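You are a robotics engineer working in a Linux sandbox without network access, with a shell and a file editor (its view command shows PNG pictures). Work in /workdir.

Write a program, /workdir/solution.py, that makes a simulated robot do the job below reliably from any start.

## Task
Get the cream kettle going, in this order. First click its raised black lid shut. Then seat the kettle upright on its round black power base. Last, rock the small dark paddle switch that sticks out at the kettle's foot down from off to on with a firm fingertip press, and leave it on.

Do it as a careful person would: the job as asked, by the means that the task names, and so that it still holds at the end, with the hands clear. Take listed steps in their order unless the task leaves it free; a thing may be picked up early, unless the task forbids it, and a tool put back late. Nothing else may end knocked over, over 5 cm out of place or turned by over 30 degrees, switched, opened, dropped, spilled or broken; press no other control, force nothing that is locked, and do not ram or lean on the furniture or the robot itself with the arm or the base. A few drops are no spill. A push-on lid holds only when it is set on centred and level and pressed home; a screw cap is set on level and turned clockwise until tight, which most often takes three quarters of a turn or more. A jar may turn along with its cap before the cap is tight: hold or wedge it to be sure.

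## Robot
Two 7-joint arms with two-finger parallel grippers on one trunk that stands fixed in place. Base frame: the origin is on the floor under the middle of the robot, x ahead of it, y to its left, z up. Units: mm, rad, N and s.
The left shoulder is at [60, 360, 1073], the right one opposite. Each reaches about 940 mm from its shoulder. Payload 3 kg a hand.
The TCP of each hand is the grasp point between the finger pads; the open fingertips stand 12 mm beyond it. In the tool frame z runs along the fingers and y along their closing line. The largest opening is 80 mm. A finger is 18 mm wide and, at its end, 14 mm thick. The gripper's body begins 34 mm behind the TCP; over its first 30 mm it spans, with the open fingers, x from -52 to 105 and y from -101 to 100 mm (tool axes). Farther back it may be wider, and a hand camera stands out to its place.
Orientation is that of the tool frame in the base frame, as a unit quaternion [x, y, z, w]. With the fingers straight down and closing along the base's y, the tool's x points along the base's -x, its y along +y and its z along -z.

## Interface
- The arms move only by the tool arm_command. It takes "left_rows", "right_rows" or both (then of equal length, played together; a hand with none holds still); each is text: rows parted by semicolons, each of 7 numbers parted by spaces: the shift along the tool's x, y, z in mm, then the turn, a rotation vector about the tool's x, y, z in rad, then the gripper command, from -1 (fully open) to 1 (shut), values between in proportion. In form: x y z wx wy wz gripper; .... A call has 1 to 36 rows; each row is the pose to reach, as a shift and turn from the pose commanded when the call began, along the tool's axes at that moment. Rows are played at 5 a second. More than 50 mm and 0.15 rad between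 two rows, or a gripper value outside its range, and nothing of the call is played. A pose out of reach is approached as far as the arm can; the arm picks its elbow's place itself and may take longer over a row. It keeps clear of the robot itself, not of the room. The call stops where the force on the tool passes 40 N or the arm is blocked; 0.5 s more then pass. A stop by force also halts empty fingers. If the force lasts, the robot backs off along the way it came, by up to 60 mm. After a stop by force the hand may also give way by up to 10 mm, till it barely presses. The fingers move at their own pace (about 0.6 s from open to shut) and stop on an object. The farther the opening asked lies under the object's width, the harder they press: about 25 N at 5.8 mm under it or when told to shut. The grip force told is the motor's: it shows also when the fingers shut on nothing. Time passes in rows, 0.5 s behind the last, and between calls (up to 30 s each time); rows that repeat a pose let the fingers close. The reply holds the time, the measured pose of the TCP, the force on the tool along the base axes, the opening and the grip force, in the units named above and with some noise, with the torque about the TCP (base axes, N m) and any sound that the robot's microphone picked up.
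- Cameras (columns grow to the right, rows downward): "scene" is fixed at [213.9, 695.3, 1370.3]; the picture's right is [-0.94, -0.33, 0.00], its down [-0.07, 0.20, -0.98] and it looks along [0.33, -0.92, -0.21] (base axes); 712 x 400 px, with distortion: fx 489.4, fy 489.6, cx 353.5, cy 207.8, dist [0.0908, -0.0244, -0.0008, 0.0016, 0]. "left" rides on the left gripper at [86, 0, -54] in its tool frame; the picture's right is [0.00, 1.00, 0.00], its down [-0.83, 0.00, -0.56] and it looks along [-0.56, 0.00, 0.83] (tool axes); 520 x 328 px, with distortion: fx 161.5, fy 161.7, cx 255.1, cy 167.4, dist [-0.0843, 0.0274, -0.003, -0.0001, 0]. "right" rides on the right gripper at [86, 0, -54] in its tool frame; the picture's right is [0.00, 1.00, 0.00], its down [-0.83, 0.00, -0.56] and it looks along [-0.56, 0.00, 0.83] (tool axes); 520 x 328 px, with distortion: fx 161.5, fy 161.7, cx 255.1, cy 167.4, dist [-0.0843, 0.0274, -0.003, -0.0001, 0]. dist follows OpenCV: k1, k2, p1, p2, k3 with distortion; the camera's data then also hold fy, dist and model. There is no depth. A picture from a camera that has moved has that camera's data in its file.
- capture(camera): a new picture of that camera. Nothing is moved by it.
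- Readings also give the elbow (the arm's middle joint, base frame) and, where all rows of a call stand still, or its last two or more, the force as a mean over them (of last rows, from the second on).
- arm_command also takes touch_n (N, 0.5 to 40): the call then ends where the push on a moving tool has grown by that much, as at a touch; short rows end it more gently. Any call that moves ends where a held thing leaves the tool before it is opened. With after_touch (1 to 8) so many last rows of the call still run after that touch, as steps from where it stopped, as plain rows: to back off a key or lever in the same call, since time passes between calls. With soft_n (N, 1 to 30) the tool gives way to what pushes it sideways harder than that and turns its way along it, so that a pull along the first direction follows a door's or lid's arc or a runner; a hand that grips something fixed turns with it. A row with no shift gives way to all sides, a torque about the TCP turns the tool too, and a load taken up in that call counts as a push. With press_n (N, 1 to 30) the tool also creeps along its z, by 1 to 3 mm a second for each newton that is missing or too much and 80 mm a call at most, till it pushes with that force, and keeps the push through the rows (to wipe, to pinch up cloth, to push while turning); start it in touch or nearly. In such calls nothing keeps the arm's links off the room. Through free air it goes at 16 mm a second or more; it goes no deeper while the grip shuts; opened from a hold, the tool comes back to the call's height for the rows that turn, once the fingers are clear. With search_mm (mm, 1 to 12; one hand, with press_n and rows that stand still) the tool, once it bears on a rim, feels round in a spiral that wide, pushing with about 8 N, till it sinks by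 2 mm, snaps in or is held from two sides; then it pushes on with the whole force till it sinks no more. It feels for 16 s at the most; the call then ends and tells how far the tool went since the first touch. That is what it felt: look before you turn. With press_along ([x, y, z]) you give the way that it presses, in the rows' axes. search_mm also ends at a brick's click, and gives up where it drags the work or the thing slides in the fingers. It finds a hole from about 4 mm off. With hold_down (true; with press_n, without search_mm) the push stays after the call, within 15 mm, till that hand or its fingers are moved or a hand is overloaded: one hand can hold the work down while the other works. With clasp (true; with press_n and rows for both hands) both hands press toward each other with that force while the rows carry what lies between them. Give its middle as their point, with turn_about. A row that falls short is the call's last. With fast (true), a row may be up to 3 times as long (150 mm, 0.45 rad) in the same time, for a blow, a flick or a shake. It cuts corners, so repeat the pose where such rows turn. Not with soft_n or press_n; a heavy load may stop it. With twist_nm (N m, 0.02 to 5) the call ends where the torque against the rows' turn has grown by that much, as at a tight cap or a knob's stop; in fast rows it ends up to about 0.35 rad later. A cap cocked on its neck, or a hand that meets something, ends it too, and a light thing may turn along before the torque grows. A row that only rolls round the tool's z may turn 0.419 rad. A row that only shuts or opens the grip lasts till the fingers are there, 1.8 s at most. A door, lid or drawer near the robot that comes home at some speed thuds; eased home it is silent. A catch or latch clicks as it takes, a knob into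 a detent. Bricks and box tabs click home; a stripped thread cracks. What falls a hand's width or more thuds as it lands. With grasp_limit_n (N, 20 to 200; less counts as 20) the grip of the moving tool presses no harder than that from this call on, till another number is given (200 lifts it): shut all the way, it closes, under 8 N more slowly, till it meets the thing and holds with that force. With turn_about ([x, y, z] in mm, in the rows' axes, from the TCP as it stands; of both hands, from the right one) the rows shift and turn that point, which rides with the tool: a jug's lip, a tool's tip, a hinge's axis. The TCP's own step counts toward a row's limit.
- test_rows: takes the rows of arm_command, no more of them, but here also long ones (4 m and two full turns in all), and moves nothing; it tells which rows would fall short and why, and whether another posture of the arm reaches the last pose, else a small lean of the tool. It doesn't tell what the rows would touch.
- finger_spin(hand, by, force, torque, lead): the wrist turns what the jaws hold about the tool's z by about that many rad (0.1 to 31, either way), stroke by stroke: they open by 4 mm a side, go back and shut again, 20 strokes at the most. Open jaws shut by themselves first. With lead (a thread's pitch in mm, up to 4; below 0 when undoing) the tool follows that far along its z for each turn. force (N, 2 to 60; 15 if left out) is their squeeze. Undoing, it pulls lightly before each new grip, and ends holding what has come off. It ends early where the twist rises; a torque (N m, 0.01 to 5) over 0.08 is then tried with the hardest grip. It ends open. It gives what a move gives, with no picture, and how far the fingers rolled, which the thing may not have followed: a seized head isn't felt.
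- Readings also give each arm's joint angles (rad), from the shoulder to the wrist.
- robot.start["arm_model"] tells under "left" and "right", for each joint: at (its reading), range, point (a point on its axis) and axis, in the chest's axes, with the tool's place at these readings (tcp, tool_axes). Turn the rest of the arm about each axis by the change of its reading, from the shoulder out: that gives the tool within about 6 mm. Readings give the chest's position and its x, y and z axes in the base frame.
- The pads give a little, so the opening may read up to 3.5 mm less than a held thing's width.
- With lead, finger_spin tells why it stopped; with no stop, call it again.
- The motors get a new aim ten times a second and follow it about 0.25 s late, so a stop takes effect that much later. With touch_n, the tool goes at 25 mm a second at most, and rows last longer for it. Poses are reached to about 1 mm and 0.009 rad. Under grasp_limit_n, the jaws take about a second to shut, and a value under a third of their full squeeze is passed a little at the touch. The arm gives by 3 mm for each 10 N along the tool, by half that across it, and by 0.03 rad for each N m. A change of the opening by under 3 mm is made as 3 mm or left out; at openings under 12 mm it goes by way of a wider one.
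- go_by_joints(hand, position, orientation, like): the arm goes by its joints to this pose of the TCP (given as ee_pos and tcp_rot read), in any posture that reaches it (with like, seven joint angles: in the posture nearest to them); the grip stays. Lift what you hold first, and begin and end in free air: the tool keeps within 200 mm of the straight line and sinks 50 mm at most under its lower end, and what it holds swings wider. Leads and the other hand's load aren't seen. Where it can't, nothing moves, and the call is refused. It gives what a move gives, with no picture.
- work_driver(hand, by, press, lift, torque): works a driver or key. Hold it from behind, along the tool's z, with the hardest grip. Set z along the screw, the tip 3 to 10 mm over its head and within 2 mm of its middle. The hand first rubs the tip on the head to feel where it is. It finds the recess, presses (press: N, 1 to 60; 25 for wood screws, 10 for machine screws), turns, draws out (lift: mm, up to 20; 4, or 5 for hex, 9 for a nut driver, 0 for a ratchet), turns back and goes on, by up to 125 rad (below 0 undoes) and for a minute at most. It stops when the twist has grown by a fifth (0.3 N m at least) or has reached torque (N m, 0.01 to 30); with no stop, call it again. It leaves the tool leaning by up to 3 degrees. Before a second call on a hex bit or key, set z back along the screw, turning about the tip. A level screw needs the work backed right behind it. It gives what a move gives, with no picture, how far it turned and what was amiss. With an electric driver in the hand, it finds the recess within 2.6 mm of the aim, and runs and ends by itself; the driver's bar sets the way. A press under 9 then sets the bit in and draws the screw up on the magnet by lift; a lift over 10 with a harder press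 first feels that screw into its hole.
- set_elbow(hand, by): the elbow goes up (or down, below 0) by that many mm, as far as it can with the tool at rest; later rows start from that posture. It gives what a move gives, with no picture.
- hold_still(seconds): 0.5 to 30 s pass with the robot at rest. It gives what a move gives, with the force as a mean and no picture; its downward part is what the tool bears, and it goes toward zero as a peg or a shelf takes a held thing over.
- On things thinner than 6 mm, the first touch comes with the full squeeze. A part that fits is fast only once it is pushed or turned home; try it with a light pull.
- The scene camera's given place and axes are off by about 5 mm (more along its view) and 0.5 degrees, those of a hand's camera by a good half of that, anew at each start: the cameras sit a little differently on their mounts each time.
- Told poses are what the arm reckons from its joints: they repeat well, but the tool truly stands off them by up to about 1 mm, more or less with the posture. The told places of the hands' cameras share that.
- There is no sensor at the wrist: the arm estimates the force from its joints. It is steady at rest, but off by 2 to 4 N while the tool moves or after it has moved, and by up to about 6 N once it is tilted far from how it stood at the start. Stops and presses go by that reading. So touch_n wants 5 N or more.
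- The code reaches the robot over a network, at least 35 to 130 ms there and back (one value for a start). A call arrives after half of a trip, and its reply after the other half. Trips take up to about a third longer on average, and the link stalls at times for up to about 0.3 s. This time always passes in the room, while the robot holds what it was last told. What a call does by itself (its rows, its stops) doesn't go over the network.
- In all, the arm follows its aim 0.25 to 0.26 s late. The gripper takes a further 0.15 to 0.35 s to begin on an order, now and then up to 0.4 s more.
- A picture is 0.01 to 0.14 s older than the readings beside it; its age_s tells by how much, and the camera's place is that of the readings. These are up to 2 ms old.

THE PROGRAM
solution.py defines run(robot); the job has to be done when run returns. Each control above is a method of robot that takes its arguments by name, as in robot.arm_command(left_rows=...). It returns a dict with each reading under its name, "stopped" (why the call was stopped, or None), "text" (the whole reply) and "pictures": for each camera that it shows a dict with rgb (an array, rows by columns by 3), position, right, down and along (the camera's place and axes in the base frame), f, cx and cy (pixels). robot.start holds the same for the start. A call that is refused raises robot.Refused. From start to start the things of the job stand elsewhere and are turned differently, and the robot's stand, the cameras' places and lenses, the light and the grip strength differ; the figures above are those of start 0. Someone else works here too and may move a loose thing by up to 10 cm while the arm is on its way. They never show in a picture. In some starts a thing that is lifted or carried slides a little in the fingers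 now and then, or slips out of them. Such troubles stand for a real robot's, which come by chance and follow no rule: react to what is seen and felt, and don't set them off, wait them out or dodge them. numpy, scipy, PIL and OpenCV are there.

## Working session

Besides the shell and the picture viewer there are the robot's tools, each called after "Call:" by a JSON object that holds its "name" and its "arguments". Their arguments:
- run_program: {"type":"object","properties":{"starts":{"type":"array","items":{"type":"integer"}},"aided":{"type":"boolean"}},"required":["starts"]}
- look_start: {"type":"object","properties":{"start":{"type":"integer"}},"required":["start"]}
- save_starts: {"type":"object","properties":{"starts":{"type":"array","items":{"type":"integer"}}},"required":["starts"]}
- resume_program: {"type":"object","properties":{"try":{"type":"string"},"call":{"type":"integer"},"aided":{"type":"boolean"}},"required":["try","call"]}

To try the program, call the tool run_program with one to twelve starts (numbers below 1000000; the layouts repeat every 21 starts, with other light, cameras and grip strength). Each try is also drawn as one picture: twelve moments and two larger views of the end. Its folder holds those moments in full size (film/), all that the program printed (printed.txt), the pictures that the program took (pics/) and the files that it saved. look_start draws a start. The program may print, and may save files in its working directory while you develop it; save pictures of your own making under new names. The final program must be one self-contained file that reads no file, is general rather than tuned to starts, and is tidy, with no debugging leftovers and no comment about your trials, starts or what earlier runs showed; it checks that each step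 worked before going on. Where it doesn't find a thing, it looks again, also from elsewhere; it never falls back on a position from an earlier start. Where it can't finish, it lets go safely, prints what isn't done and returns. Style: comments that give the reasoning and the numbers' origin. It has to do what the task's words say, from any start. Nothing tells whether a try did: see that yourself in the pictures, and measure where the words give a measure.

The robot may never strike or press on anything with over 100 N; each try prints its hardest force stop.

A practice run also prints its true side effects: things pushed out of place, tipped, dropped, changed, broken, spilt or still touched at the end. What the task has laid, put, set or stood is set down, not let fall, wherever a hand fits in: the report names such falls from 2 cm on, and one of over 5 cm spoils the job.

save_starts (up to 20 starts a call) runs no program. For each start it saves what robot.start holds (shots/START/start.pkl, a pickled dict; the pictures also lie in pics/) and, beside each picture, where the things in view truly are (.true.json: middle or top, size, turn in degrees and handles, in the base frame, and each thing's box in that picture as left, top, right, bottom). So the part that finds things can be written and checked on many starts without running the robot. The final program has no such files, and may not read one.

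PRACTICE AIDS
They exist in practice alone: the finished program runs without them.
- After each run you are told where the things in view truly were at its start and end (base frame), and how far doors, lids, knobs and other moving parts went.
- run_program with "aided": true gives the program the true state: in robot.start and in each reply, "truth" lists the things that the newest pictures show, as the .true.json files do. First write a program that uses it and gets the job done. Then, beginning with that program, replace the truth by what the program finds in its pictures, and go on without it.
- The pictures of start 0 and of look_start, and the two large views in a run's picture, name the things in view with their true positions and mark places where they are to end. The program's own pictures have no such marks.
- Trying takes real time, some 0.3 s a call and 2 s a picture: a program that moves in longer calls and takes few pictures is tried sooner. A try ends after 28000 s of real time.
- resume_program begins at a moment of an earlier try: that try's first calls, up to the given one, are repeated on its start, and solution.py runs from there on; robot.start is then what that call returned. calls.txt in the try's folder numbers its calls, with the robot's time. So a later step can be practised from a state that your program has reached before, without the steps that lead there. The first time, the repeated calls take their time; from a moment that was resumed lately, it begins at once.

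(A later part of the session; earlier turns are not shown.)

```bash
cd /workdir && wc -l src/*.py && cat runs/010_start3/dev.txt && ls runs/010_start3
```

```text
   76 src/a_head.py
   84 src/b_arm.py
  459 src/c_see.py
  237 src/d_plan.py
  293 src/e_job.py
 1149 total
      see ['left', 'right', 'scene'] {'kettle': np.float64(0.91), 'base': np.float64(0.76)} (np.int64(0), np.int64(41), 0) ['kettle', 'base']
      est foot [679.4 -68.1 920. ] hd -0.1 tilt [-0.  0.] base [882.9 169.2] | ERR K [-0.9  2.   0. ] yaw -0.1 (tilt 0) B [-1.1  2.2] sw 0.0 lid 81.8
      other mug [702. 204.] 1.68 109
      other blender [906. 404.] 1.66 83
      corner [ 567.4 -251.1    0. ]
  move right 7.5 [ 250.5 -330.1 1399.5] [ 0. 90.  0.] miss 0.7 0.005 F [-2.   0.7 -1.2] gap 79.9 None []
  move left 14.5 [ 490.2  -68.4 1219.9] [ -0.1  40.  180. ] miss 1.0 0.005 F [ 0.3 -0.8 -2.4] gap 0.0 None []
      see ['left', 'scene'] {'kettle': np.float64(0.83), 'base': np.float64(0.99)} (np.int64(283), np.int64(95), 0) []
      est foot [680.4 -70.8 920. ] hd -0.2 tilt [0. 0.] base [884.2 166.5] | ERR K [ 0.2 -0.7  0. ] yaw -0.2 (tilt 0) B [ 0.2 -0.5] sw 0.0 lid 81.8
  move left 16.2 [ 490.8  -70.1 1219.8] [ -0.2  40.  180. ] miss 0.4 0.008 F [ 0.2 -0.5 -1. ] gap 0.0 None []
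  move left 17.2 [ 554.1  -70.1 1210.6] [ -0.2  40.  180. ] miss 0.6 0.012 F [ 0.2 -0.2  0.9] gap 0.0 None []
      see ['left', 'scene'] {'kettle': np.float64(0.86), 'base': np.float64(0.98)} (np.int64(248), np.int64(104), 0) []
      est foot [680.1 -70.6 920. ] hd -0.2 tilt [0. 0.] base [884.  166.5] | ERR K [-0.1 -0.4  0. ] yaw -0.2 (tilt 0) B [ 0.  -0.5] sw 0.0 lid 81.8
  move left 24.6 [ 689.3  -70.3 1175.4] [ -0.2  40.  180. ] miss 0.9 0.008 F [-0.1 -1.1  0.3] gap 0.0 None ['heard: click']
  move left 26.8 [ 689.5  -71.  1161. ] [ -0.2  40.  180. ] miss 0.0 0.005 F [ 1.5 -1.4  0.8] gap 0.0 stopped in row 8 (left hand): the force on the tool changed by as much as was asked; the commanded pose now lies on the row's line, as far along as the tool got ["stopped in row 8 (left hand): the force on the tool changed by as much as was asked; the commanded pose now lies on the row's line, as far along as the tool got"]
  move left 27.9 [ 689.4  -70.9 1229.8] [ -0.2  40.  180. ] miss 0.2 0.006 F [ 0.3 -1.1 -0.2] gap 0.0 None []
  move left 29.9 [ 681.1    0.6 1224.6] [ -0.2  25.  180. ] miss 0.5 0.003 F [ 1.9  2.4 -0.4] gap 79.9 None []
      see ['left', 'right', 'scene'] {'kettle': np.float64(0.92), 'base': np.float64(0.99)} (np.int64(168), np.int64(105), 0) []
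      est foot [680.3 -70.3 920. ] hd -0.1 tilt [0. 0.] base [883.9 166.9] | ERR K [ 0.1 -0.2  0. ] yaw -0.1 (tilt 0) B [-0.1 -0.1] sw 0.0 lid -0.0
      other mug [700. 206.] 1.3 -118
      other blender [916. 384.] 1.38 -155
      agree lid 82 1 14
      agree lid 0 16 18
carry plan 0.9009053342425681 left -100.0 22.36734234863291
  move left 60.6 [ 485.9  -70.3 1210.2] [ -0.1  20.  180. ] miss 0.6 0.003 F [1.5 1.1 0.8] gap 79.9 None []
      see ['left', 'scene'] {'kettle': np.float64(0.91), 'base': np.float64(0.96)} (np.int64(202), np.int64(101), 0) []
      est foot [680.3 -70.1 920. ] hd -0.1 tilt [0. 0.] base [884.  166.9] | ERR K [ 0.  -0.1  0.1] yaw -0.1 (tilt 0) B [ 0.  -0.1] sw 0.0 lid -0.0
  move left 62.9 [ 486.6  -70.4 1060.2] [ -0.1   0.  180. ] miss 0.6 0.007 F [ 2.4 -1.   2.5] gap 79.9 None []
      see ['left', 'scene'] {'kettle': np.float64(0.86), 'base': np.float64(0.95)} (np.int64(318), np.int64(98), 0) []
      est foot [680.3 -69.8 920.1] hd 0.0 tilt [-0.  0.] base [884.  167.2] | ERR K [0.1 0.2 0.1] yaw 0.0 (tilt 0) B [-0.   0.2] sw 0.0 lid -0.0
  move left 68.2 [ 576.5  -69.8 1059.7] [  0.   0. 180.] miss 0.4 0.011 F [ 1.5 -0.4  2.2] gap 79.9 None []
      see ['left', 'scene'] {'kettle': np.float64(0.7), 'base': np.float64(0.97)} (np.int64(301), np.int64(98), 0) []
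      est foot [680.1 -69.8 920. ] hd -0.0 tilt [0.  0.1] base [884.  167.2] | ERR K [-0.1  0.3  0.1] yaw -0.0 (tilt 0) B [0.  0.2] sw 0.0 lid -0.0
  move left 71.4 [ 575.8  -68.9 1060. ] [  0.   0. 180.] miss 1.1 0.007 F [ 2.5 -0.9  3.1] gap 31.6 None []
  move left 72.5 [ 575.9  -68.8 1060. ] [  0.   0. 180.] miss 1.1 0.007 F [ 2.3 -1.   3.5] gap 23.7 None []
  move left 73.7 [ 575.9  -68.8 1060. ] [  0.   0. 180.] miss 1.1 0.007 F [ 2.3 -1.1  3.4] gap 15.5 None []
  move left 74.7 [ 575.9  -68.8 1060. ] [  0.   0. 180.] miss 1.1 0.007 F [ 2.5 -1.   3.5] gap 7.1 None []
  move left 75.8 [ 575.8  -69.2 1060.2] [  0.   0. 180.] miss 0.8 0.007 F [ 2.7 -0.7  3.3] gap 0.0 None []
  move left 78.7 [ 576.   -69.3 1104.3] [ -0.   0. 180.] miss 0.8 0.001 F [  3.6   0.  -12.3] gap 0.0 None []
      see ['left', 'scene'] {'kettle': np.float64(0.78), 'base': np.float64(0.96)} (np.int64(270), np.int64(96), 0) []
      est foot [678.1 -69.2 955. ] hd -0.7 tilt [0.2 0.9] base [884.1 167.2] | ERR K [ 0.3 -0.1  0.4] yaw 0.3 (tilt 0) B [0.1 0.2] sw 0.0 lid -0.0
  move left 83.9 [ 756.   -36.2 1104.6] [ 11.2   0.  180. ] miss 0.6 0.004 F [  3.3   1.1 -13.4] gap 0.0 None []
      see ['left', 'scene'] {'kettle': np.float64(0.78), 'base': np.float64(0.95)} (np.int64(270), np.int64(107), 0) []
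      est foot [854.6 -16.2 954.6] hd 10.7 tilt [-0.2  1.5] base [884.  167.2] | ERR K [0.5 0.3 0.4] yaw -0.3 (tilt 1) B [0.  0.2] sw 0.0 lid -0.0
  move left 88.2 [ 787.7  128.4 1104.9] [ 22.4   0.  180. ] miss 0.8 0.001 F [  1.7   0.9 -11.6] gap 0.0 None []
      see ['left', 'scene'] {'kettle': np.float64(0.72), 'base': np.float64(0.91)} (np.int64(238), np.int64(32), 0) []
      est foot [880.4 167.2 954.9] hd 21.8 tilt [-0.5  1.4] base [884.  167.3] | ERR K [0.7 0.5 0.7] yaw -0.2 (tilt 1) B [0.  0.3] sw 0.0 lid -0.0
  move left 90.3 [ 791.1  128.  1104.5] [ 22.4   0.  180. ] miss 0.7 0.001 F [  1.   -0.4 -10.8] gap 0.0 None []
      see ['left', 'scene'] {'kettle': np.float64(0.7), 'base': np.float64(0.91)} (np.int64(240), np.int64(34), 0) []
      est foot [883.7 166.5 954.5] hd 21.9 tilt [-0.5  1.4] base [884.  167.3] | ERR K [0.1 0.7 0.2] yaw -0.1 (tilt 1) B [0.  0.3] sw 0.0 lid -0.0
  move left 92.3 [ 791.7  129.2 1104.2] [ 22.4   0.  180. ] miss 1.0 0.001 F [ -0.5  -0.2 -11.4] gap 0.0 None []
      see ['left', 'scene'] {'kettle': np.float64(0.73), 'base': np.float64(0.89)} (np.int64(234), np.int64(35), 0) []
      est foot [884.4 167.2 953.9] hd 21.9 tilt [-0.6  1.5] base [884.  167.4] | ERR K [0.9 0.6 0.8] yaw -0.1 (tilt 1) B [0.  0.4] sw 0.0 lid -0.0
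  move left 95.6 [ 791.5  128.9 1084.2] [ 22.4   0.  180. ] miss 8.1 0.018 F [-0.8  0.   5.8] gap 0.0 None []
  move left 98.8 [ 790.6  128.7 1083.2] [ 22.4   0.  180. ] miss 7.2 0.004 F [2.4 0.9 2.2] gap 79.7 None []
  move left 100.3 [ 705.9   93.8 1068.5] [ 22.4   0.  180. ] miss 7.6 0.011 F [1.1 0.  2. ] gap 79.7 None []
      see ['left', 'scene'] {'kettle': np.float64(0.81), 'base': np.float64(0.92)} (np.int64(278), np.int64(76), 0) []
      est foot [885.8 168.4 935.9] hd 21.9 tilt [-0.1  0.5] base [884.  167.3] | ERR K [0.6 0.9 0.2] yaw -0.1 (tilt 0) B [-0.   0.3] sw 0.0 lid -0.0
seated? [ 1.9  1.1 -0.1] 0.49149263964385853
  move left 102.7 [ 704.8   92.9 1226.5] [ 22.4  20.  180. ] miss 0.7 0.009 F [ 1.5 -0.5  1.1] gap 79.7 None []
press plan 0.7318619077925765 left [ 15.  65. -15.] -1.0
  move left 113.5 [ 738.7  294.7 1249.7] [-19.6  61.5   0. ] miss 1.6 0.012 F [ 0.3  0.  -1.4] gap 79.7 None []
  move left 114.7 [ 741.1  311.2 1251. ] [-23.1  65.  -15. ] miss 1.5 0.011 F [-0.3 -0.3 -0.9] gap 79.7 None []
      see ['left', 'right', 'scene'] {'kettle': np.float64(0.89), 'base': np.float64(0.91)} (np.int64(245), np.int64(64), 0) []
      est foot [885.7 167.9 935.7] hd 21.9 tilt [-0.2  0.4] base [883.7 167.2] | ERR K [ 0.5  0.5 -0. ] yaw -0.1 (tilt 0) B [-0.3  0.2] sw 0.0 lid -0.0
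      other mug [700. 200.] 1.51 79
      other blender [908. 400.] 1.59 97
  move left 118.7 [ 773.5  297.7 1124. ] [-23.1  65.  -15. ] miss 1.9 0.013 F [-0.3  0.2  0.8] gap 79.7 None []
  move left 124.6 [806.1 284.7 995.5] [-23.1  65.  -15. ] miss 1.3 0.011 F [1.5 1.4 0.7] gap 79.7 None []
      see ['left', 'scene'] {'kettle': np.float64(0.81), 'base': np.float64(0.9)} (np.int64(158), np.int64(90), 0) []
      est foot [885.6 167.6 935.7] hd 22.0 tilt [-0.2  0.5] base [883.9 167.1] | ERR K [ 0.3  0.2 -0. ] yaw -0.0 (tilt 0) B [-0.1  0.1] sw 0.0 lid -0.0
  move left 128.4 [805.1 279.7 979.5] [-23.  65. -15.] miss 0.0 0.041 F [2.  0.3 0.1] gap 79.7 stopped in row 12 (left hand): the force on the tool changed by as much as was asked; the commanded pose now lies on the row's line, as far along as the tool got ["stopped in row 12 (left hand): the force on the tool changed by as much as was asked; the commanded pose now lies on the row's line, as far along as the tool got"]
depth -10.179356343388804
  move left 129.4 [ 796.   288.1 1032.5] [-23.  65. -15.] miss 0.3 0.008 F [-0.6 -0.5  0.2] gap 79.7 None []
      see ['left', 'scene'] {'kettle': np.float64(0.75), 'base': np.float64(0.91)} (np.int64(212), np.int64(75), 0) []
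      est foot [885.6 167.5 935.7] hd 22.0 tilt [-0.2  0.5] base [883.8 167.1] | ERR K [ 0.4  0.2 -0. ] yaw -0.0 (tilt 0) B [-0.2  0.1] sw 0.0 lid -0.0
      agree paddle 14 12 30
      agree paddle 0 11 12
  move left 132.3 [ 741.3  313.1 1249.7] [-23.  65. -15.] miss 2.0 0.008 F [2.5 1.3 0.9] gap 79.7 None []
Trouble: the switch did not stay on.
      see ['left', 'right', 'scene'] {'kettle': np.float64(0.89), 'base': np.float64(0.86)} (np.int64(238), np.int64(59), 0) []
      est foot [885.7 167.5 935.7] hd 22.0 tilt [-0.2  0.5] base [883.8 167.1] | ERR K [ 0.4  0.2 -0. ] yaw -0.0 (tilt 0) B [-0.2  0.1] sw 0.0 lid -0.0
      other mug [700. 196.] 1.58 -83
      other blender [908. 402.] 1.61 96
press plan 0.7238160536808148 left [ 30.  65. 165.] 1.0
  move left 144.6 [ 725.   294.8 1250.4] [ -8.  65. 165.] miss 0.7 0.010 F [1.1 0.8 0.1] gap 79.7 None []
      see ['left', 'right', 'scene'] {'kettle': np.float64(0.89), 'base': np.float64(0.95)} (np.int64(234), np.int64(58), 0) []
      est foot [885.6 168.2 935.7] hd 22.1 tilt [-0.1  0.5] base [883.9 167.5] | ERR K [ 0.5  0.6 -0.1] yaw 0.1 (tilt 0) B [-0.1  0.5] sw 0.0 lid -0.0
      other mug [700. 200.] 1.64 59
      other blender [912. 396.] 1.59 84
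  move left 148.7 [ 758.9  289.6 1122.9] [ -7.9  65.  165. ] miss 0.9 0.010 F [-0.1  0.7  1.9] gap 79.7 None []
  move left 154.6 [793.5 285.2 994.7] [ -7.9  65.  165. ] miss 0.4 0.007 F [-0.6  1.4  0. ] gap 79.7 None []
      see ['left', 'scene'] {'kettle': np.float64(0.92), 'base': np.float64(0.83)} (np.int64(238), np.int64(100), 0) []
      est foot [886.  167.6 935.7] hd 22.0 tilt [-0.3  0.4] base [883.8 167.6] | ERR K [ 0.6  0.4 -0.1] yaw -0.0 (tilt 0) B [-0.2  0.6] sw 0.0 lid -0.0
  move left 156.2 [794.1 284.7 993.7] [ -8.  65. 165.] miss 0.7 0.005 F [-0.4  2.3  1.5] gap 79.7 None []
  move left 161.0 [794.4 284.6 959.3] [ -8.  65. 165.] miss 6.0 0.018 F [0.4 1.1 9.8] gap 79.7 None ['heard: click']
depth 9.995320368346484
  move left 162.2 [ 784.   285.6 1026.9] [ -8.  65. 165.] miss 5.8 0.017 F [ 0.2 -0.7 -0.2] gap 79.7 None []
      see ['left', 'scene'] {'kettle': np.float64(0.96), 'base': np.float64(0.88)} (np.int64(266), np.int64(100), 0) []
      est foot [886.  167.5 935.7] hd 21.9 tilt [-0.3  0.4] base [883.8 167.6] | ERR K [ 0.6  0.4 -0. ] yaw -0.1 (tilt 0) B [-0.2  0.6] sw 14.0 lid -0.0
      agree paddle 14 36 39
      agree paddle 0 1 36
  move left 165.1 [ 724.3  294.5 1249.5] [ -8.  65. 165.] miss 0.8 0.009 F [-1.3  0.7 -0.9] gap 79.7 None []
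The lid is shut, the kettle is on its base and the switch is on.
cpu 61.133733176
calls.txt
dev.txt
film
film.png
pics
printed.txt
solution.py
```

```bash
cd /workdir && cat src/a_head.py src/b_arm.py src/d_plan.py
```

```text
"""Shut the kettle's lid, seat the kettle on its power base and switch it on.

Seeing: colour templates find the things roughly.  A Kalman filter then fits
their outlines to the edges in the pictures, and with them the errors of the
cameras' mounts, because the base leaves the kettle's foot only 2 mm of play.

Moving: each step has several possible ways (hand, heading, lean).  They are
played on a model of the arm, and the one with the most room is taken.

Units are mm, rad and N.  A hand's pose is [x, y, z, heading, pitch, roll]: the
fingers point along the heading, by pitch under the horizon, and at roll 0 the
camera is below them.  The kettle's axes are x to the spout, y to the left and
z up, from the middle of its foot.
"""
import copy
import itertools

import cv2
import numpy as np
from scipy.ndimage import map_coordinates
from scipy.spatial.transform import Rotation

DEG = np.pi / 180
UP = np.array([0.0, 0.0, 1.0])
HANDS = ("left", "right")

# Sizes, measured by fitting outlines to pictures of the things from all sides.
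TOP = 920.0                     # the worktop's height
SEAT = 16.0                     # the floor of the base's dish, over the worktop
BASE_RADIUS, BASE_HEIGHT = 89.5, 21.5
HINGE = np.array([-62.0, 0.0, 199.0])
LID_OPEN = 82 * DEG
KNOB_X, KNOB_TOP = 11.4, 226.0
PADDLE_BEARING = 120 * DEG      # from the spout, anticlockwise
PADDLE_PIVOT = np.array([72.6, 0.0, 22.0])
PADDLE_ON = 14 * DEG
# The handle is a tube; these are points (x, z) of its middle line.
HANDLE = np.array([(-61, 176.5), (-95, 179.4), (-110, 175), (-119.4, 163), (-122, 149),
                   (-124.4, 109), (-126.7, 69), (-121, 54), (-109.5, 44), (-95, 40), (-74, 34)])
HANDLE_RADIUS = 11.5


class Trouble(Exception):
    """A step did not go as planned; the text says how."""


def level(heading):
    """The level unit vector with this heading."""
    return np.array([np.cos(heading), np.sin(heading), 0.0])


def turn(rotvec):
    return Rotation.from_rotvec(rotvec).as_matrix()


def tool_axes(pose):
    """The rotation matrix of a hand's pose, or of each of many."""
    angles = np.asarray(pose)[..., 3:] + [0, np.pi / 2, 0]
    return Rotation.from_euler("ZYZ", angles).as_matrix()


def ring(radius, z, x=0.0, count=48):
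    angle = np.arange(count) * 2 * np.pi / count
    return np.c_[x + radius * np.cos(angle), radius * np.sin(angle), np.full(count, float(z))]


def lattice(*axes):
    """All combinations of the values, one a row."""
    return np.array(list(itertools.product(*axes)), float)


def ramp(value, zero, one):
    """A soft threshold: 0 at zero, 1 at one, straight between."""
    return np.clip((value - zero) / (one - zero), 0, 1)


# ---------------------------------------------------------------- the arms

# Balls (x, y, z, radius) in the tool's axes that cover the gripper's body (202 mm wide, from
# 34 mm behind the TCP), the block on its back, the camera on its rod, and the wrist's last link.
HAND_BALLS = np.array(
    [(0, y, -54, 21) for y in range(-75, 76, 30)] + [(0, y, -47, 15) for y in (-89, 89)]
    + [(0, y, -82, 29) for y in range(-74, 75, 37)]
    + [(-35, 0, -54, 21), (86, 0, -54, 24), (55, 0, -75, 14)]
    + [(0, 0, z, 52) for z in (-130, -175, -220)], float)
FINGER_BALLS = np.array([(0, y, z, r) for y in (-8, 8) for z, r in ((0, 11), (-20, 15))], float)


class Arm:
    """One arm: its kinematics, for many postures at once, and what it was last told."""

    def __init__(self, start, hand):
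        model = start["arm_model"][hand]
        origin, axes = np.array(start["chest position"]), np.array(start["chest axes"])
        self.hand = hand
        self.zero = np.array(model["at"])
        self.low, self.high = np.array(model["range"]).T
        self.points = np.array(model["point"]) @ axes + origin
        self.axes = np.array(model["axis"]) @ axes
        self.tcp = np.array(model["tcp"]) @ axes + origin
        self.tool = (np.array(model["tool_axes"]) @ axes).T
        # The last joint has room for a half turn only one way, and the arms are mirrored.
        self.side = 1 if hand == "left" else -1
        self.camera_up = self.side * np.pi
        self.grip = -1.0
        self.read(start)
        heading = np.arctan2(-self.rotation[0, 1], self.rotation[1, 1])
        pitch = np.arctan2(-self.rotation[2, 2], self.rotation[:, 2] @ level(heading))
        self.pose = np.r_[self.position, heading, pitch, 0.0]
        self.told = self.position, self.rotation
        self.way_out = []       # the poses that lead from close quarters back into the open

    def read(self, reply):
        self.position = np.array(reply[self.hand + "_ee_pos"])
        self.rotation = Rotation.from_quat(reply[self.hand + "_tcp_rot"]).as_matrix()
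        self.joints = np.array(reply[self.hand + "_joint angles"])
        self.force = np.array(reply[self.hand + "_force"])
        self.gap = reply[self.hand + "_finger_gap"]

    def forward(self, joints):
        """The tool's place and axes, and each joint's place and axis."""
        rotation, shift = np.tile(np.eye(3), (len(joints), 1, 1)), np.zeros((len(joints), 3))
        points, axes = [], []
        for angle, point, axis in zip((joints - self.zero).T, self.points, self.axes):
            points.append(rotation @ point + shift)
            axes.append(rotation @ axis)
            rotation = rotation @ turn(np.outer(angle, axis))
            shift = points[-1] - rotation @ point
        return (rotation @ self.tcp + shift, rotation @ self.tool,
                np.stack(points, 1), np.stack(axes, 1))

    def follow(self, joints, poses):
        """One least-motion step toward the poses, which is how the arm picks its elbow.

        Also gives how far off they were; 1 rad counts as 300 mm, the hand's length.
        """
        tcp, tool, points, axes = self.forward(joints)
        twist = Rotation.from_matrix(tool_axes(poses) @ tool.transpose(0, 2, 1)).as_rotvec()
        error = np.c_[(poses[:, :3] - tcp) / 300, twist]
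        slopes = np.concatenate([np.cross(axes, tcp[:, None] - points) / 300, axes], 2)
        normal = slopes.transpose(0, 2, 1) @ slopes + 1e-3 * np.eye(6)
        step = (slopes @ np.linalg.solve(normal, error[..., None]))[..., 0]
        return np.clip(joints + step, self.low, self.high), 300 * np.linalg.norm(error, axis=1)

    def balls(self, joints):
        """Centres and radii of balls that cover the arm, all but its fingers."""
        tcp, tool, points, axes = self.forward(joints)
        shoulder, upper, elbow, wrist = (points[:, j] for j in (1, 2, 3, 5))
        # The forearm runs along its own joint's axis, bows out and meets the wrist from one side.
        back, bow = self.side * axes[:, 4], -self.side * axes[:, 5]
        links = [(shoulder, 75), ((shoulder + upper) / 2, 70), (upper, 65),
                 (elbow + 55 * axes[:, 3], 65), (elbow - 55 * axes[:, 3], 65),
                 (wrist + 320 * back, 65), (wrist + 230 * back, 62),
                 (wrist + 160 * back + 45 * bow, 52), (wrist + 80 * back + 85 * bow, 40),
                 (wrist + 72 * bow, 58), (wrist, 56)]
        hand = tcp[:, None] + HAND_BALLS[:, :3] @ tool.transpose(0, 2, 1)
        centres = np.concatenate([np.stack([centre for centre, _ in links], 1), hand], 1)
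        return centres, np.r_[[radius for _, radius in links], HAND_BALLS[:, 3]]


# ---------------------------------------------------------------- planning

ROW_SHIFT, ROW_TURN = 40.0, 0.13    # a little under the 50 mm and 0.15 rad that a row may have
# Pinched, the kettle swings in the fingers.  So they shut behind the handle's
# bar, in the gap between it and the body, and the kettle hangs in that cage.
CAGE = np.array([-104.0, 0.0, 140.0])
# Lifted by 45 mm it slides 10 mm in the cage: its foot then clears the base's
# rim by 13 mm, and is low enough to land upright if it slips out.
LIFT = 45.0
STAND_OFF = 90.0                    # from here the camera sees the foot past the gripper
TRAVEL = TOP + 330                  # at this height the hand passes over the shut kettle
# Balls that cover the carried kettle, in its own axes: body and paddle.
KETTLE_BALLS = np.array([(0, 0, 50, 84), (0, 0, 150, 80), (*112 * level(PADDLE_BEARING)[:2], 22, 18)])


def pose_at(point, heading, pitch, roll):
    return np.r_[point, heading, pitch, roll]


def between(first, last, shift=ROW_SHIFT):
    """Evenly spaced poses, a row apart, from after first up to last."""
    change = last - first
    rows = max(np.linalg.norm(change[..., :3], axis=-1).max() / shift,
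               np.abs(change[..., 3:]).sum(-1).max() / ROW_TURN, 1)
    return np.linspace(first, last, int(np.ceil(rows)) + 1)[1:]


def parked(arm, roll):
    """High up before the arm's own shoulder, out of the other's way, fingers down."""
    return pose_at([250, 330 * arm.side, 1400], 0, 90 * DEG, roll)


def lid_way(arm, foot, heading):
    """The poses that lead behind the open lid, and those that take it over and down.

    The fingertips follow the knob's arc, 77 mm along the lid and 40 mm out of it.
    """
    ahead, pitch = level(heading), 40 * DEG
    along = np.cos(pitch) * ahead - np.sin(pitch) * UP

    def at_knob(angle, out):
        x, _, z = HINGE + turn([0, -angle, 0]) @ [77, 0, out]
        return pose_at(foot + x * ahead + z * UP - 8 * along, heading, pitch, arm.camera_up)

    approach = [pose_at(foot - 220 * ahead + 380 * UP, heading, 70 * DEG, arm.camera_up),
                pose_at(foot - 190 * ahead + 300 * UP, heading, pitch, arm.camera_up),
                at_knob(LID_OPEN, 70)]
    arc = [at_knob(angle * DEG, 40) for angle in (82, 70, 55, 40, 25, 10)] + [at_knob(0, 52)]
    return approach, arc


def survey_pose(arm, foot, heading, base):
    """Over the kettle, part of the way to the base, where the camera sees down on both."""
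    point = foot + 0.3 * (base - foot) - 60 * level(heading)
    return pose_at([*point[:2], TOP + 305], heading, 25 * DEG, arm.camera_up)


def cage_pose(arm, foot, heading, back=0.0, up=0.0):
    point = foot + (CAGE[0] - back) * level(heading) + (CAGE[2] + up) * UP
    return pose_at(point, heading, 0, arm.camera_up)


def handle_way(arm, foot, heading):
    """From above down to behind the handle."""
    above = cage_pose(arm, foot, heading, STAND_OFF, 150)
    above[4] = 20 * DEG
    return [above, cage_pose(arm, foot, heading, STAND_OFF)]


def carry_way(arm, foot, heading, base, swerve, final):
    """Up, then over the base with the final heading, by a point swerve mm left of halfway."""
    foot = np.r_[foot[:2], TOP]
    aside = np.cross(UP, base - foot) / max(np.linalg.norm(base - foot), 200)
    return [cage_pose(arm, foot, heading, up=LIFT),
            cage_pose(arm, (foot + base) / 2 + swerve * aside, (heading + final) / 2, up=LIFT),
            cage_pose(arm, base, final, up=LIFT)]


def switch_ways(foot, heading, options):
    """For each (slant, pitch, roll, finger): poses high up, 25 mm over the paddle, on it, pressed.

    slant is the fingers' heading off the kettle's radius.  finger is 0 for both fingers,
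    shut, and 1 or -1 for one finger of the open hand.  A fingertip is 18 by 14 mm and ends
    12 mm beyond the TCP.  Its lowest point is aimed at the paddle's top, 115 mm from the
    kettle's axis: the paddle reaches from 97 to 126 mm, and its end goes down by 10 mm.
    """
    slant, pitch, roll, finger = options.T
    facing = heading + PADDLE_BEARING - np.pi + slant
    on = np.c_[np.zeros((len(options), 3)), facing, pitch, roll]
    axes = tool_axes(on)
    low = -np.clip(axes[:, 2, :2] / 0.4, -1, 1)
    tip = np.c_[9 * low[:, 0], np.where(finger, 7, 14) * low[:, 1] + 47 * finger, np.full(len(on), 12)]
    on[:, :3] = foot + 115 * level(heading + PADDLE_BEARING) + 24 * UP - (axes @ tip[..., None])[..., 0]
    high = on.copy()
    high[:, :3] = np.c_[on[:, 0] - 70 * np.cos(facing), on[:, 1] - 70 * np.sin(facing), np.full(len(on), TRAVEL)]
    rise = np.r_[UP, 0, 0, 0]
    return np.stack([high, on + 25 * rise, on, on - 10 * rise], 1)


def post_gaps(centres, radii, posts):
    """How far the nearest ball stays from the nearest post, for each posture."""
    x, y, radius, bottom, top = np.reshape(posts, (-1, 5)).T
    out = np.hypot(centres[..., :1] - x, centres[..., 1:2] - y) - radius
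    over = np.maximum(centres[..., 2:] - top, bottom - centres[..., 2:])
    return (corner_gap(out, over) - radii[:, None]).min((1, 2), initial=np.inf)


def corner_gap(a, b):
    """The distance from the quadrant where a and b are both negative; below 0 within it."""
    return np.hypot(np.maximum(a, 0), np.maximum(b, 0)) + np.minimum(np.maximum(a, b), 0)


def hand_margins(poses, openings, world, kettle):
    """The room round hands at these poses: to the worktop, the kettle and the other things."""
    local = np.tile(np.r_[HAND_BALLS, FINGER_BALLS], (len(poses), 1, 1))
    local[:, len(HAND_BALLS):, 1] += np.outer(openings / 2, np.sign(FINGER_BALLS[:, 1]))
    centres = poses[:, None, :3] + local[..., :3] @ tool_axes(poses).transpose(0, 2, 1)
    return ball_margins(centres, local[0, :, 3], world, kettle)


def ball_margins(centres, radii, world, kettle):
    """The worktop and the kettle are known to 2 mm, the rest to 10: 20 and 50 mm are ample."""
    ahead, left = ((centres - np.r_[world.corner[:2], 0]) @ level(world.corner[2] + a) for a in (0, np.pi / 2))
    # The fridge's side is 120 mm past the worktop's end, and its door stands out by 70 mm.
    fridge = (corner_gap(-ahead - 70, left + 120) - radii).min(1)
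    return np.c_[(centres[..., 2] - TOP - radii).min(1) / 20, post_gaps(centres, radii, kettle) / 20,
                 post_gaps(centres, radii, world.posts) / 50, fridge / 50]


def cost_of(margins):
    """Under 100 where no margin is below 0, and the lower the more room there is."""
    short = np.clip(1 - margins, 0, 3)
    return (short ** 2).sum(1) + 100 * (short > 1).any(1)


class Rehearsal:
    """Plays many ways at once on an arm's model and keeps each way's tightest margins.

    A margin is 1 where there is ample room and 0 where there is none.
    """

    def __init__(self, arm, world, count):
        self.arm, self.world = arm, world
        self.joints = np.tile(arm.joints, (count, 1))
        self.poses = np.tile(arm.pose, (count, 1))
        self.margins = np.ones((count, 7))

    def play(self, ways, kettle=(), loaded=False):
        ways = np.array(ways, float)
        ways = np.broadcast_to(ways, (len(self.poses), *ways.shape[-2:]))
        for goal in ways.transpose(1, 0, 2):
            for poses in between(self.poses, goal):
                for _ in range(3):
                    self.joints, miss = self.arm.follow(self.joints, poses)
                self.margins = np.minimum(self.margins, self.measure(poses, miss, kettle, loaded))
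            self.poses = goal
        return self

    def measure(self, poses, miss, kettle, loaded):
        arm = self.arm
        room = ball_margins(*arm.balls(self.joints), self.world, kettle)
        if loaded:
            # In the level hand the kettle's x is the tool's z, its y the tool's -y, its z the tool's x.
            local = (KETTLE_BALLS[:, :3] - CAGE)[:, ::-1] * [1, -1, 1]
            load = poses[:, None, :3] + local @ tool_axes(poses).transpose(0, 2, 1)
            room[:, 2] = np.minimum(room[:, 2], post_gaps(load, KETTLE_BALLS[:, 3], self.world.posts) / 50)
        limits = np.minimum(self.joints - arm.low, arm.high - self.joints).min(1)
        # With its fourth joint at 0.47 rad the arm is stretched straight.
        return np.c_[room, limits / 0.2, (self.joints[:, 3] - 0.47) / 0.5, 1 - miss / 5]


def plan_lid(arms, world):
    """The cost and the arm of the best way to the lid."""
    plans = []
    for arm in arms:
        approach, arc = lid_way(arm, world.foot, world.heading)
        plans.append((cost_of(Rehearsal(arm, world, 1).play(approach + arc).margins)[0], arm))
    return min(plans, key=lambda plan: plan[0] + 0.1 * (plan[1].side < 0))


def plan_press(arms, world, foot, heading, failed=()):
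    """The cost, the arm and the (slant, pitch, roll, finger) of the best way to the switch.

    Between the mug and the blender the hand may fit only rolled, or open and with one finger.
    So some thousand holds are tried for the hand alone, and the 100 best with the arm.
    """
    kettle, plans = posts_of("kettle", foot, heading), []
    for arm in arms:
        options = lattice(np.arange(-60, 81, 15) * DEG, np.arange(20, 81, 7.5) * DEG,
                          arm.side * np.arange(-75, 260, 15) * DEG, (0, -1, 1))
        ways = switch_ways(foot, heading, options)
        slant, pitch, roll, finger = options.T
        hand = np.minimum(*(hand_margins(ways[:, k], 80 * np.abs(finger), world, kettle) for k in (1, 3)))
        # Where there is room, both fingertips press, squarely; a hold that failed is shunned.
        liking = 0.1 * np.abs(finger) + 0.04 * (slant ** 2 + np.sin(roll) ** 2 + (pitch - 50 * DEG) ** 2)
        for option in failed:
            liking += np.abs(tool_axes(np.c_[options[:, :3], options[:, :3]])
                             - tool_axes(np.r_[option[:3], option[:3]])).max((1, 2)) < 0.4
        # The last joint's axis crosses the wrist 207 mm behind the TCP, at most 800 mm from the shoulder.
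        wrist = ways[:, 2, :3] - 207 * tool_axes(ways[:, 2])[:, :, 2]
        reach = (800 - np.linalg.norm(wrist - arm.points[1], axis=1)) / 60
        best = np.argsort(cost_of(np.c_[hand, reach]) + liking)[:100]
        margins = Rehearsal(arm, world, len(best)).play(ways[best], kettle).margins
        margins[:, :4] = np.minimum(margins[:, :4], hand[best])
        costs = cost_of(margins) + liking[best] + 0.1 * (arm.side < 0)
        plans.append((costs.min(), arm, options[best[costs.argmin()]]))
        if costs.min() < 0.1:
            break
    return min(plans, key=lambda plan: plan[0])


def plan_carry(arms, world):
    """The cost, the arm, the swerve and the final heading of the best way to seat the kettle.

    The base takes the kettle at any heading, so it is turned to where the switch is best reached.
    """
    foot, heading, base, carries = world.foot, world.heading, world.base, []
    seat = base + SEAT * UP
    options = lattice((0, -50, -100, 60), heading + np.arange(-30, 46, 7.5) * DEG)
    for arm in arms:
        rehearsal = Rehearsal(arm, world, len(options))
        rehearsal.play(handle_way(arm, foot, heading) + [cage_pose(arm, foot, heading)])
        rehearsal.play([carry_way(arm, foot, heading, base, *option) for option in options], loaded=True)
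        rehearsal.play([[cage_pose(arm, seat, final)] + handle_way(arm, seat, final)[::-1] for _, final in options])
        liking = 0.2 * (options[:, 1] - heading) ** 2 + np.abs(options[:, 0]) / 5000 + 0.1 * (arm.side < 0)
        carries += [(cost, arm, *option) for cost, option in zip(cost_of(rehearsal.margins) + liking, options)]
    carries.sort(key=lambda carry: carry[0])
    best, tried = (np.inf, *carries[0][1:]), set()
    for cost, arm, swerve, final in carries:
        if cost < min(best[0] - 0.05, 100) and final not in tried:
            tried.add(final)
            total = cost + plan_press(arms, world, seat, final)[0]
            if total < best[0]:
                best = total, arm, swerve, final
    return best
```

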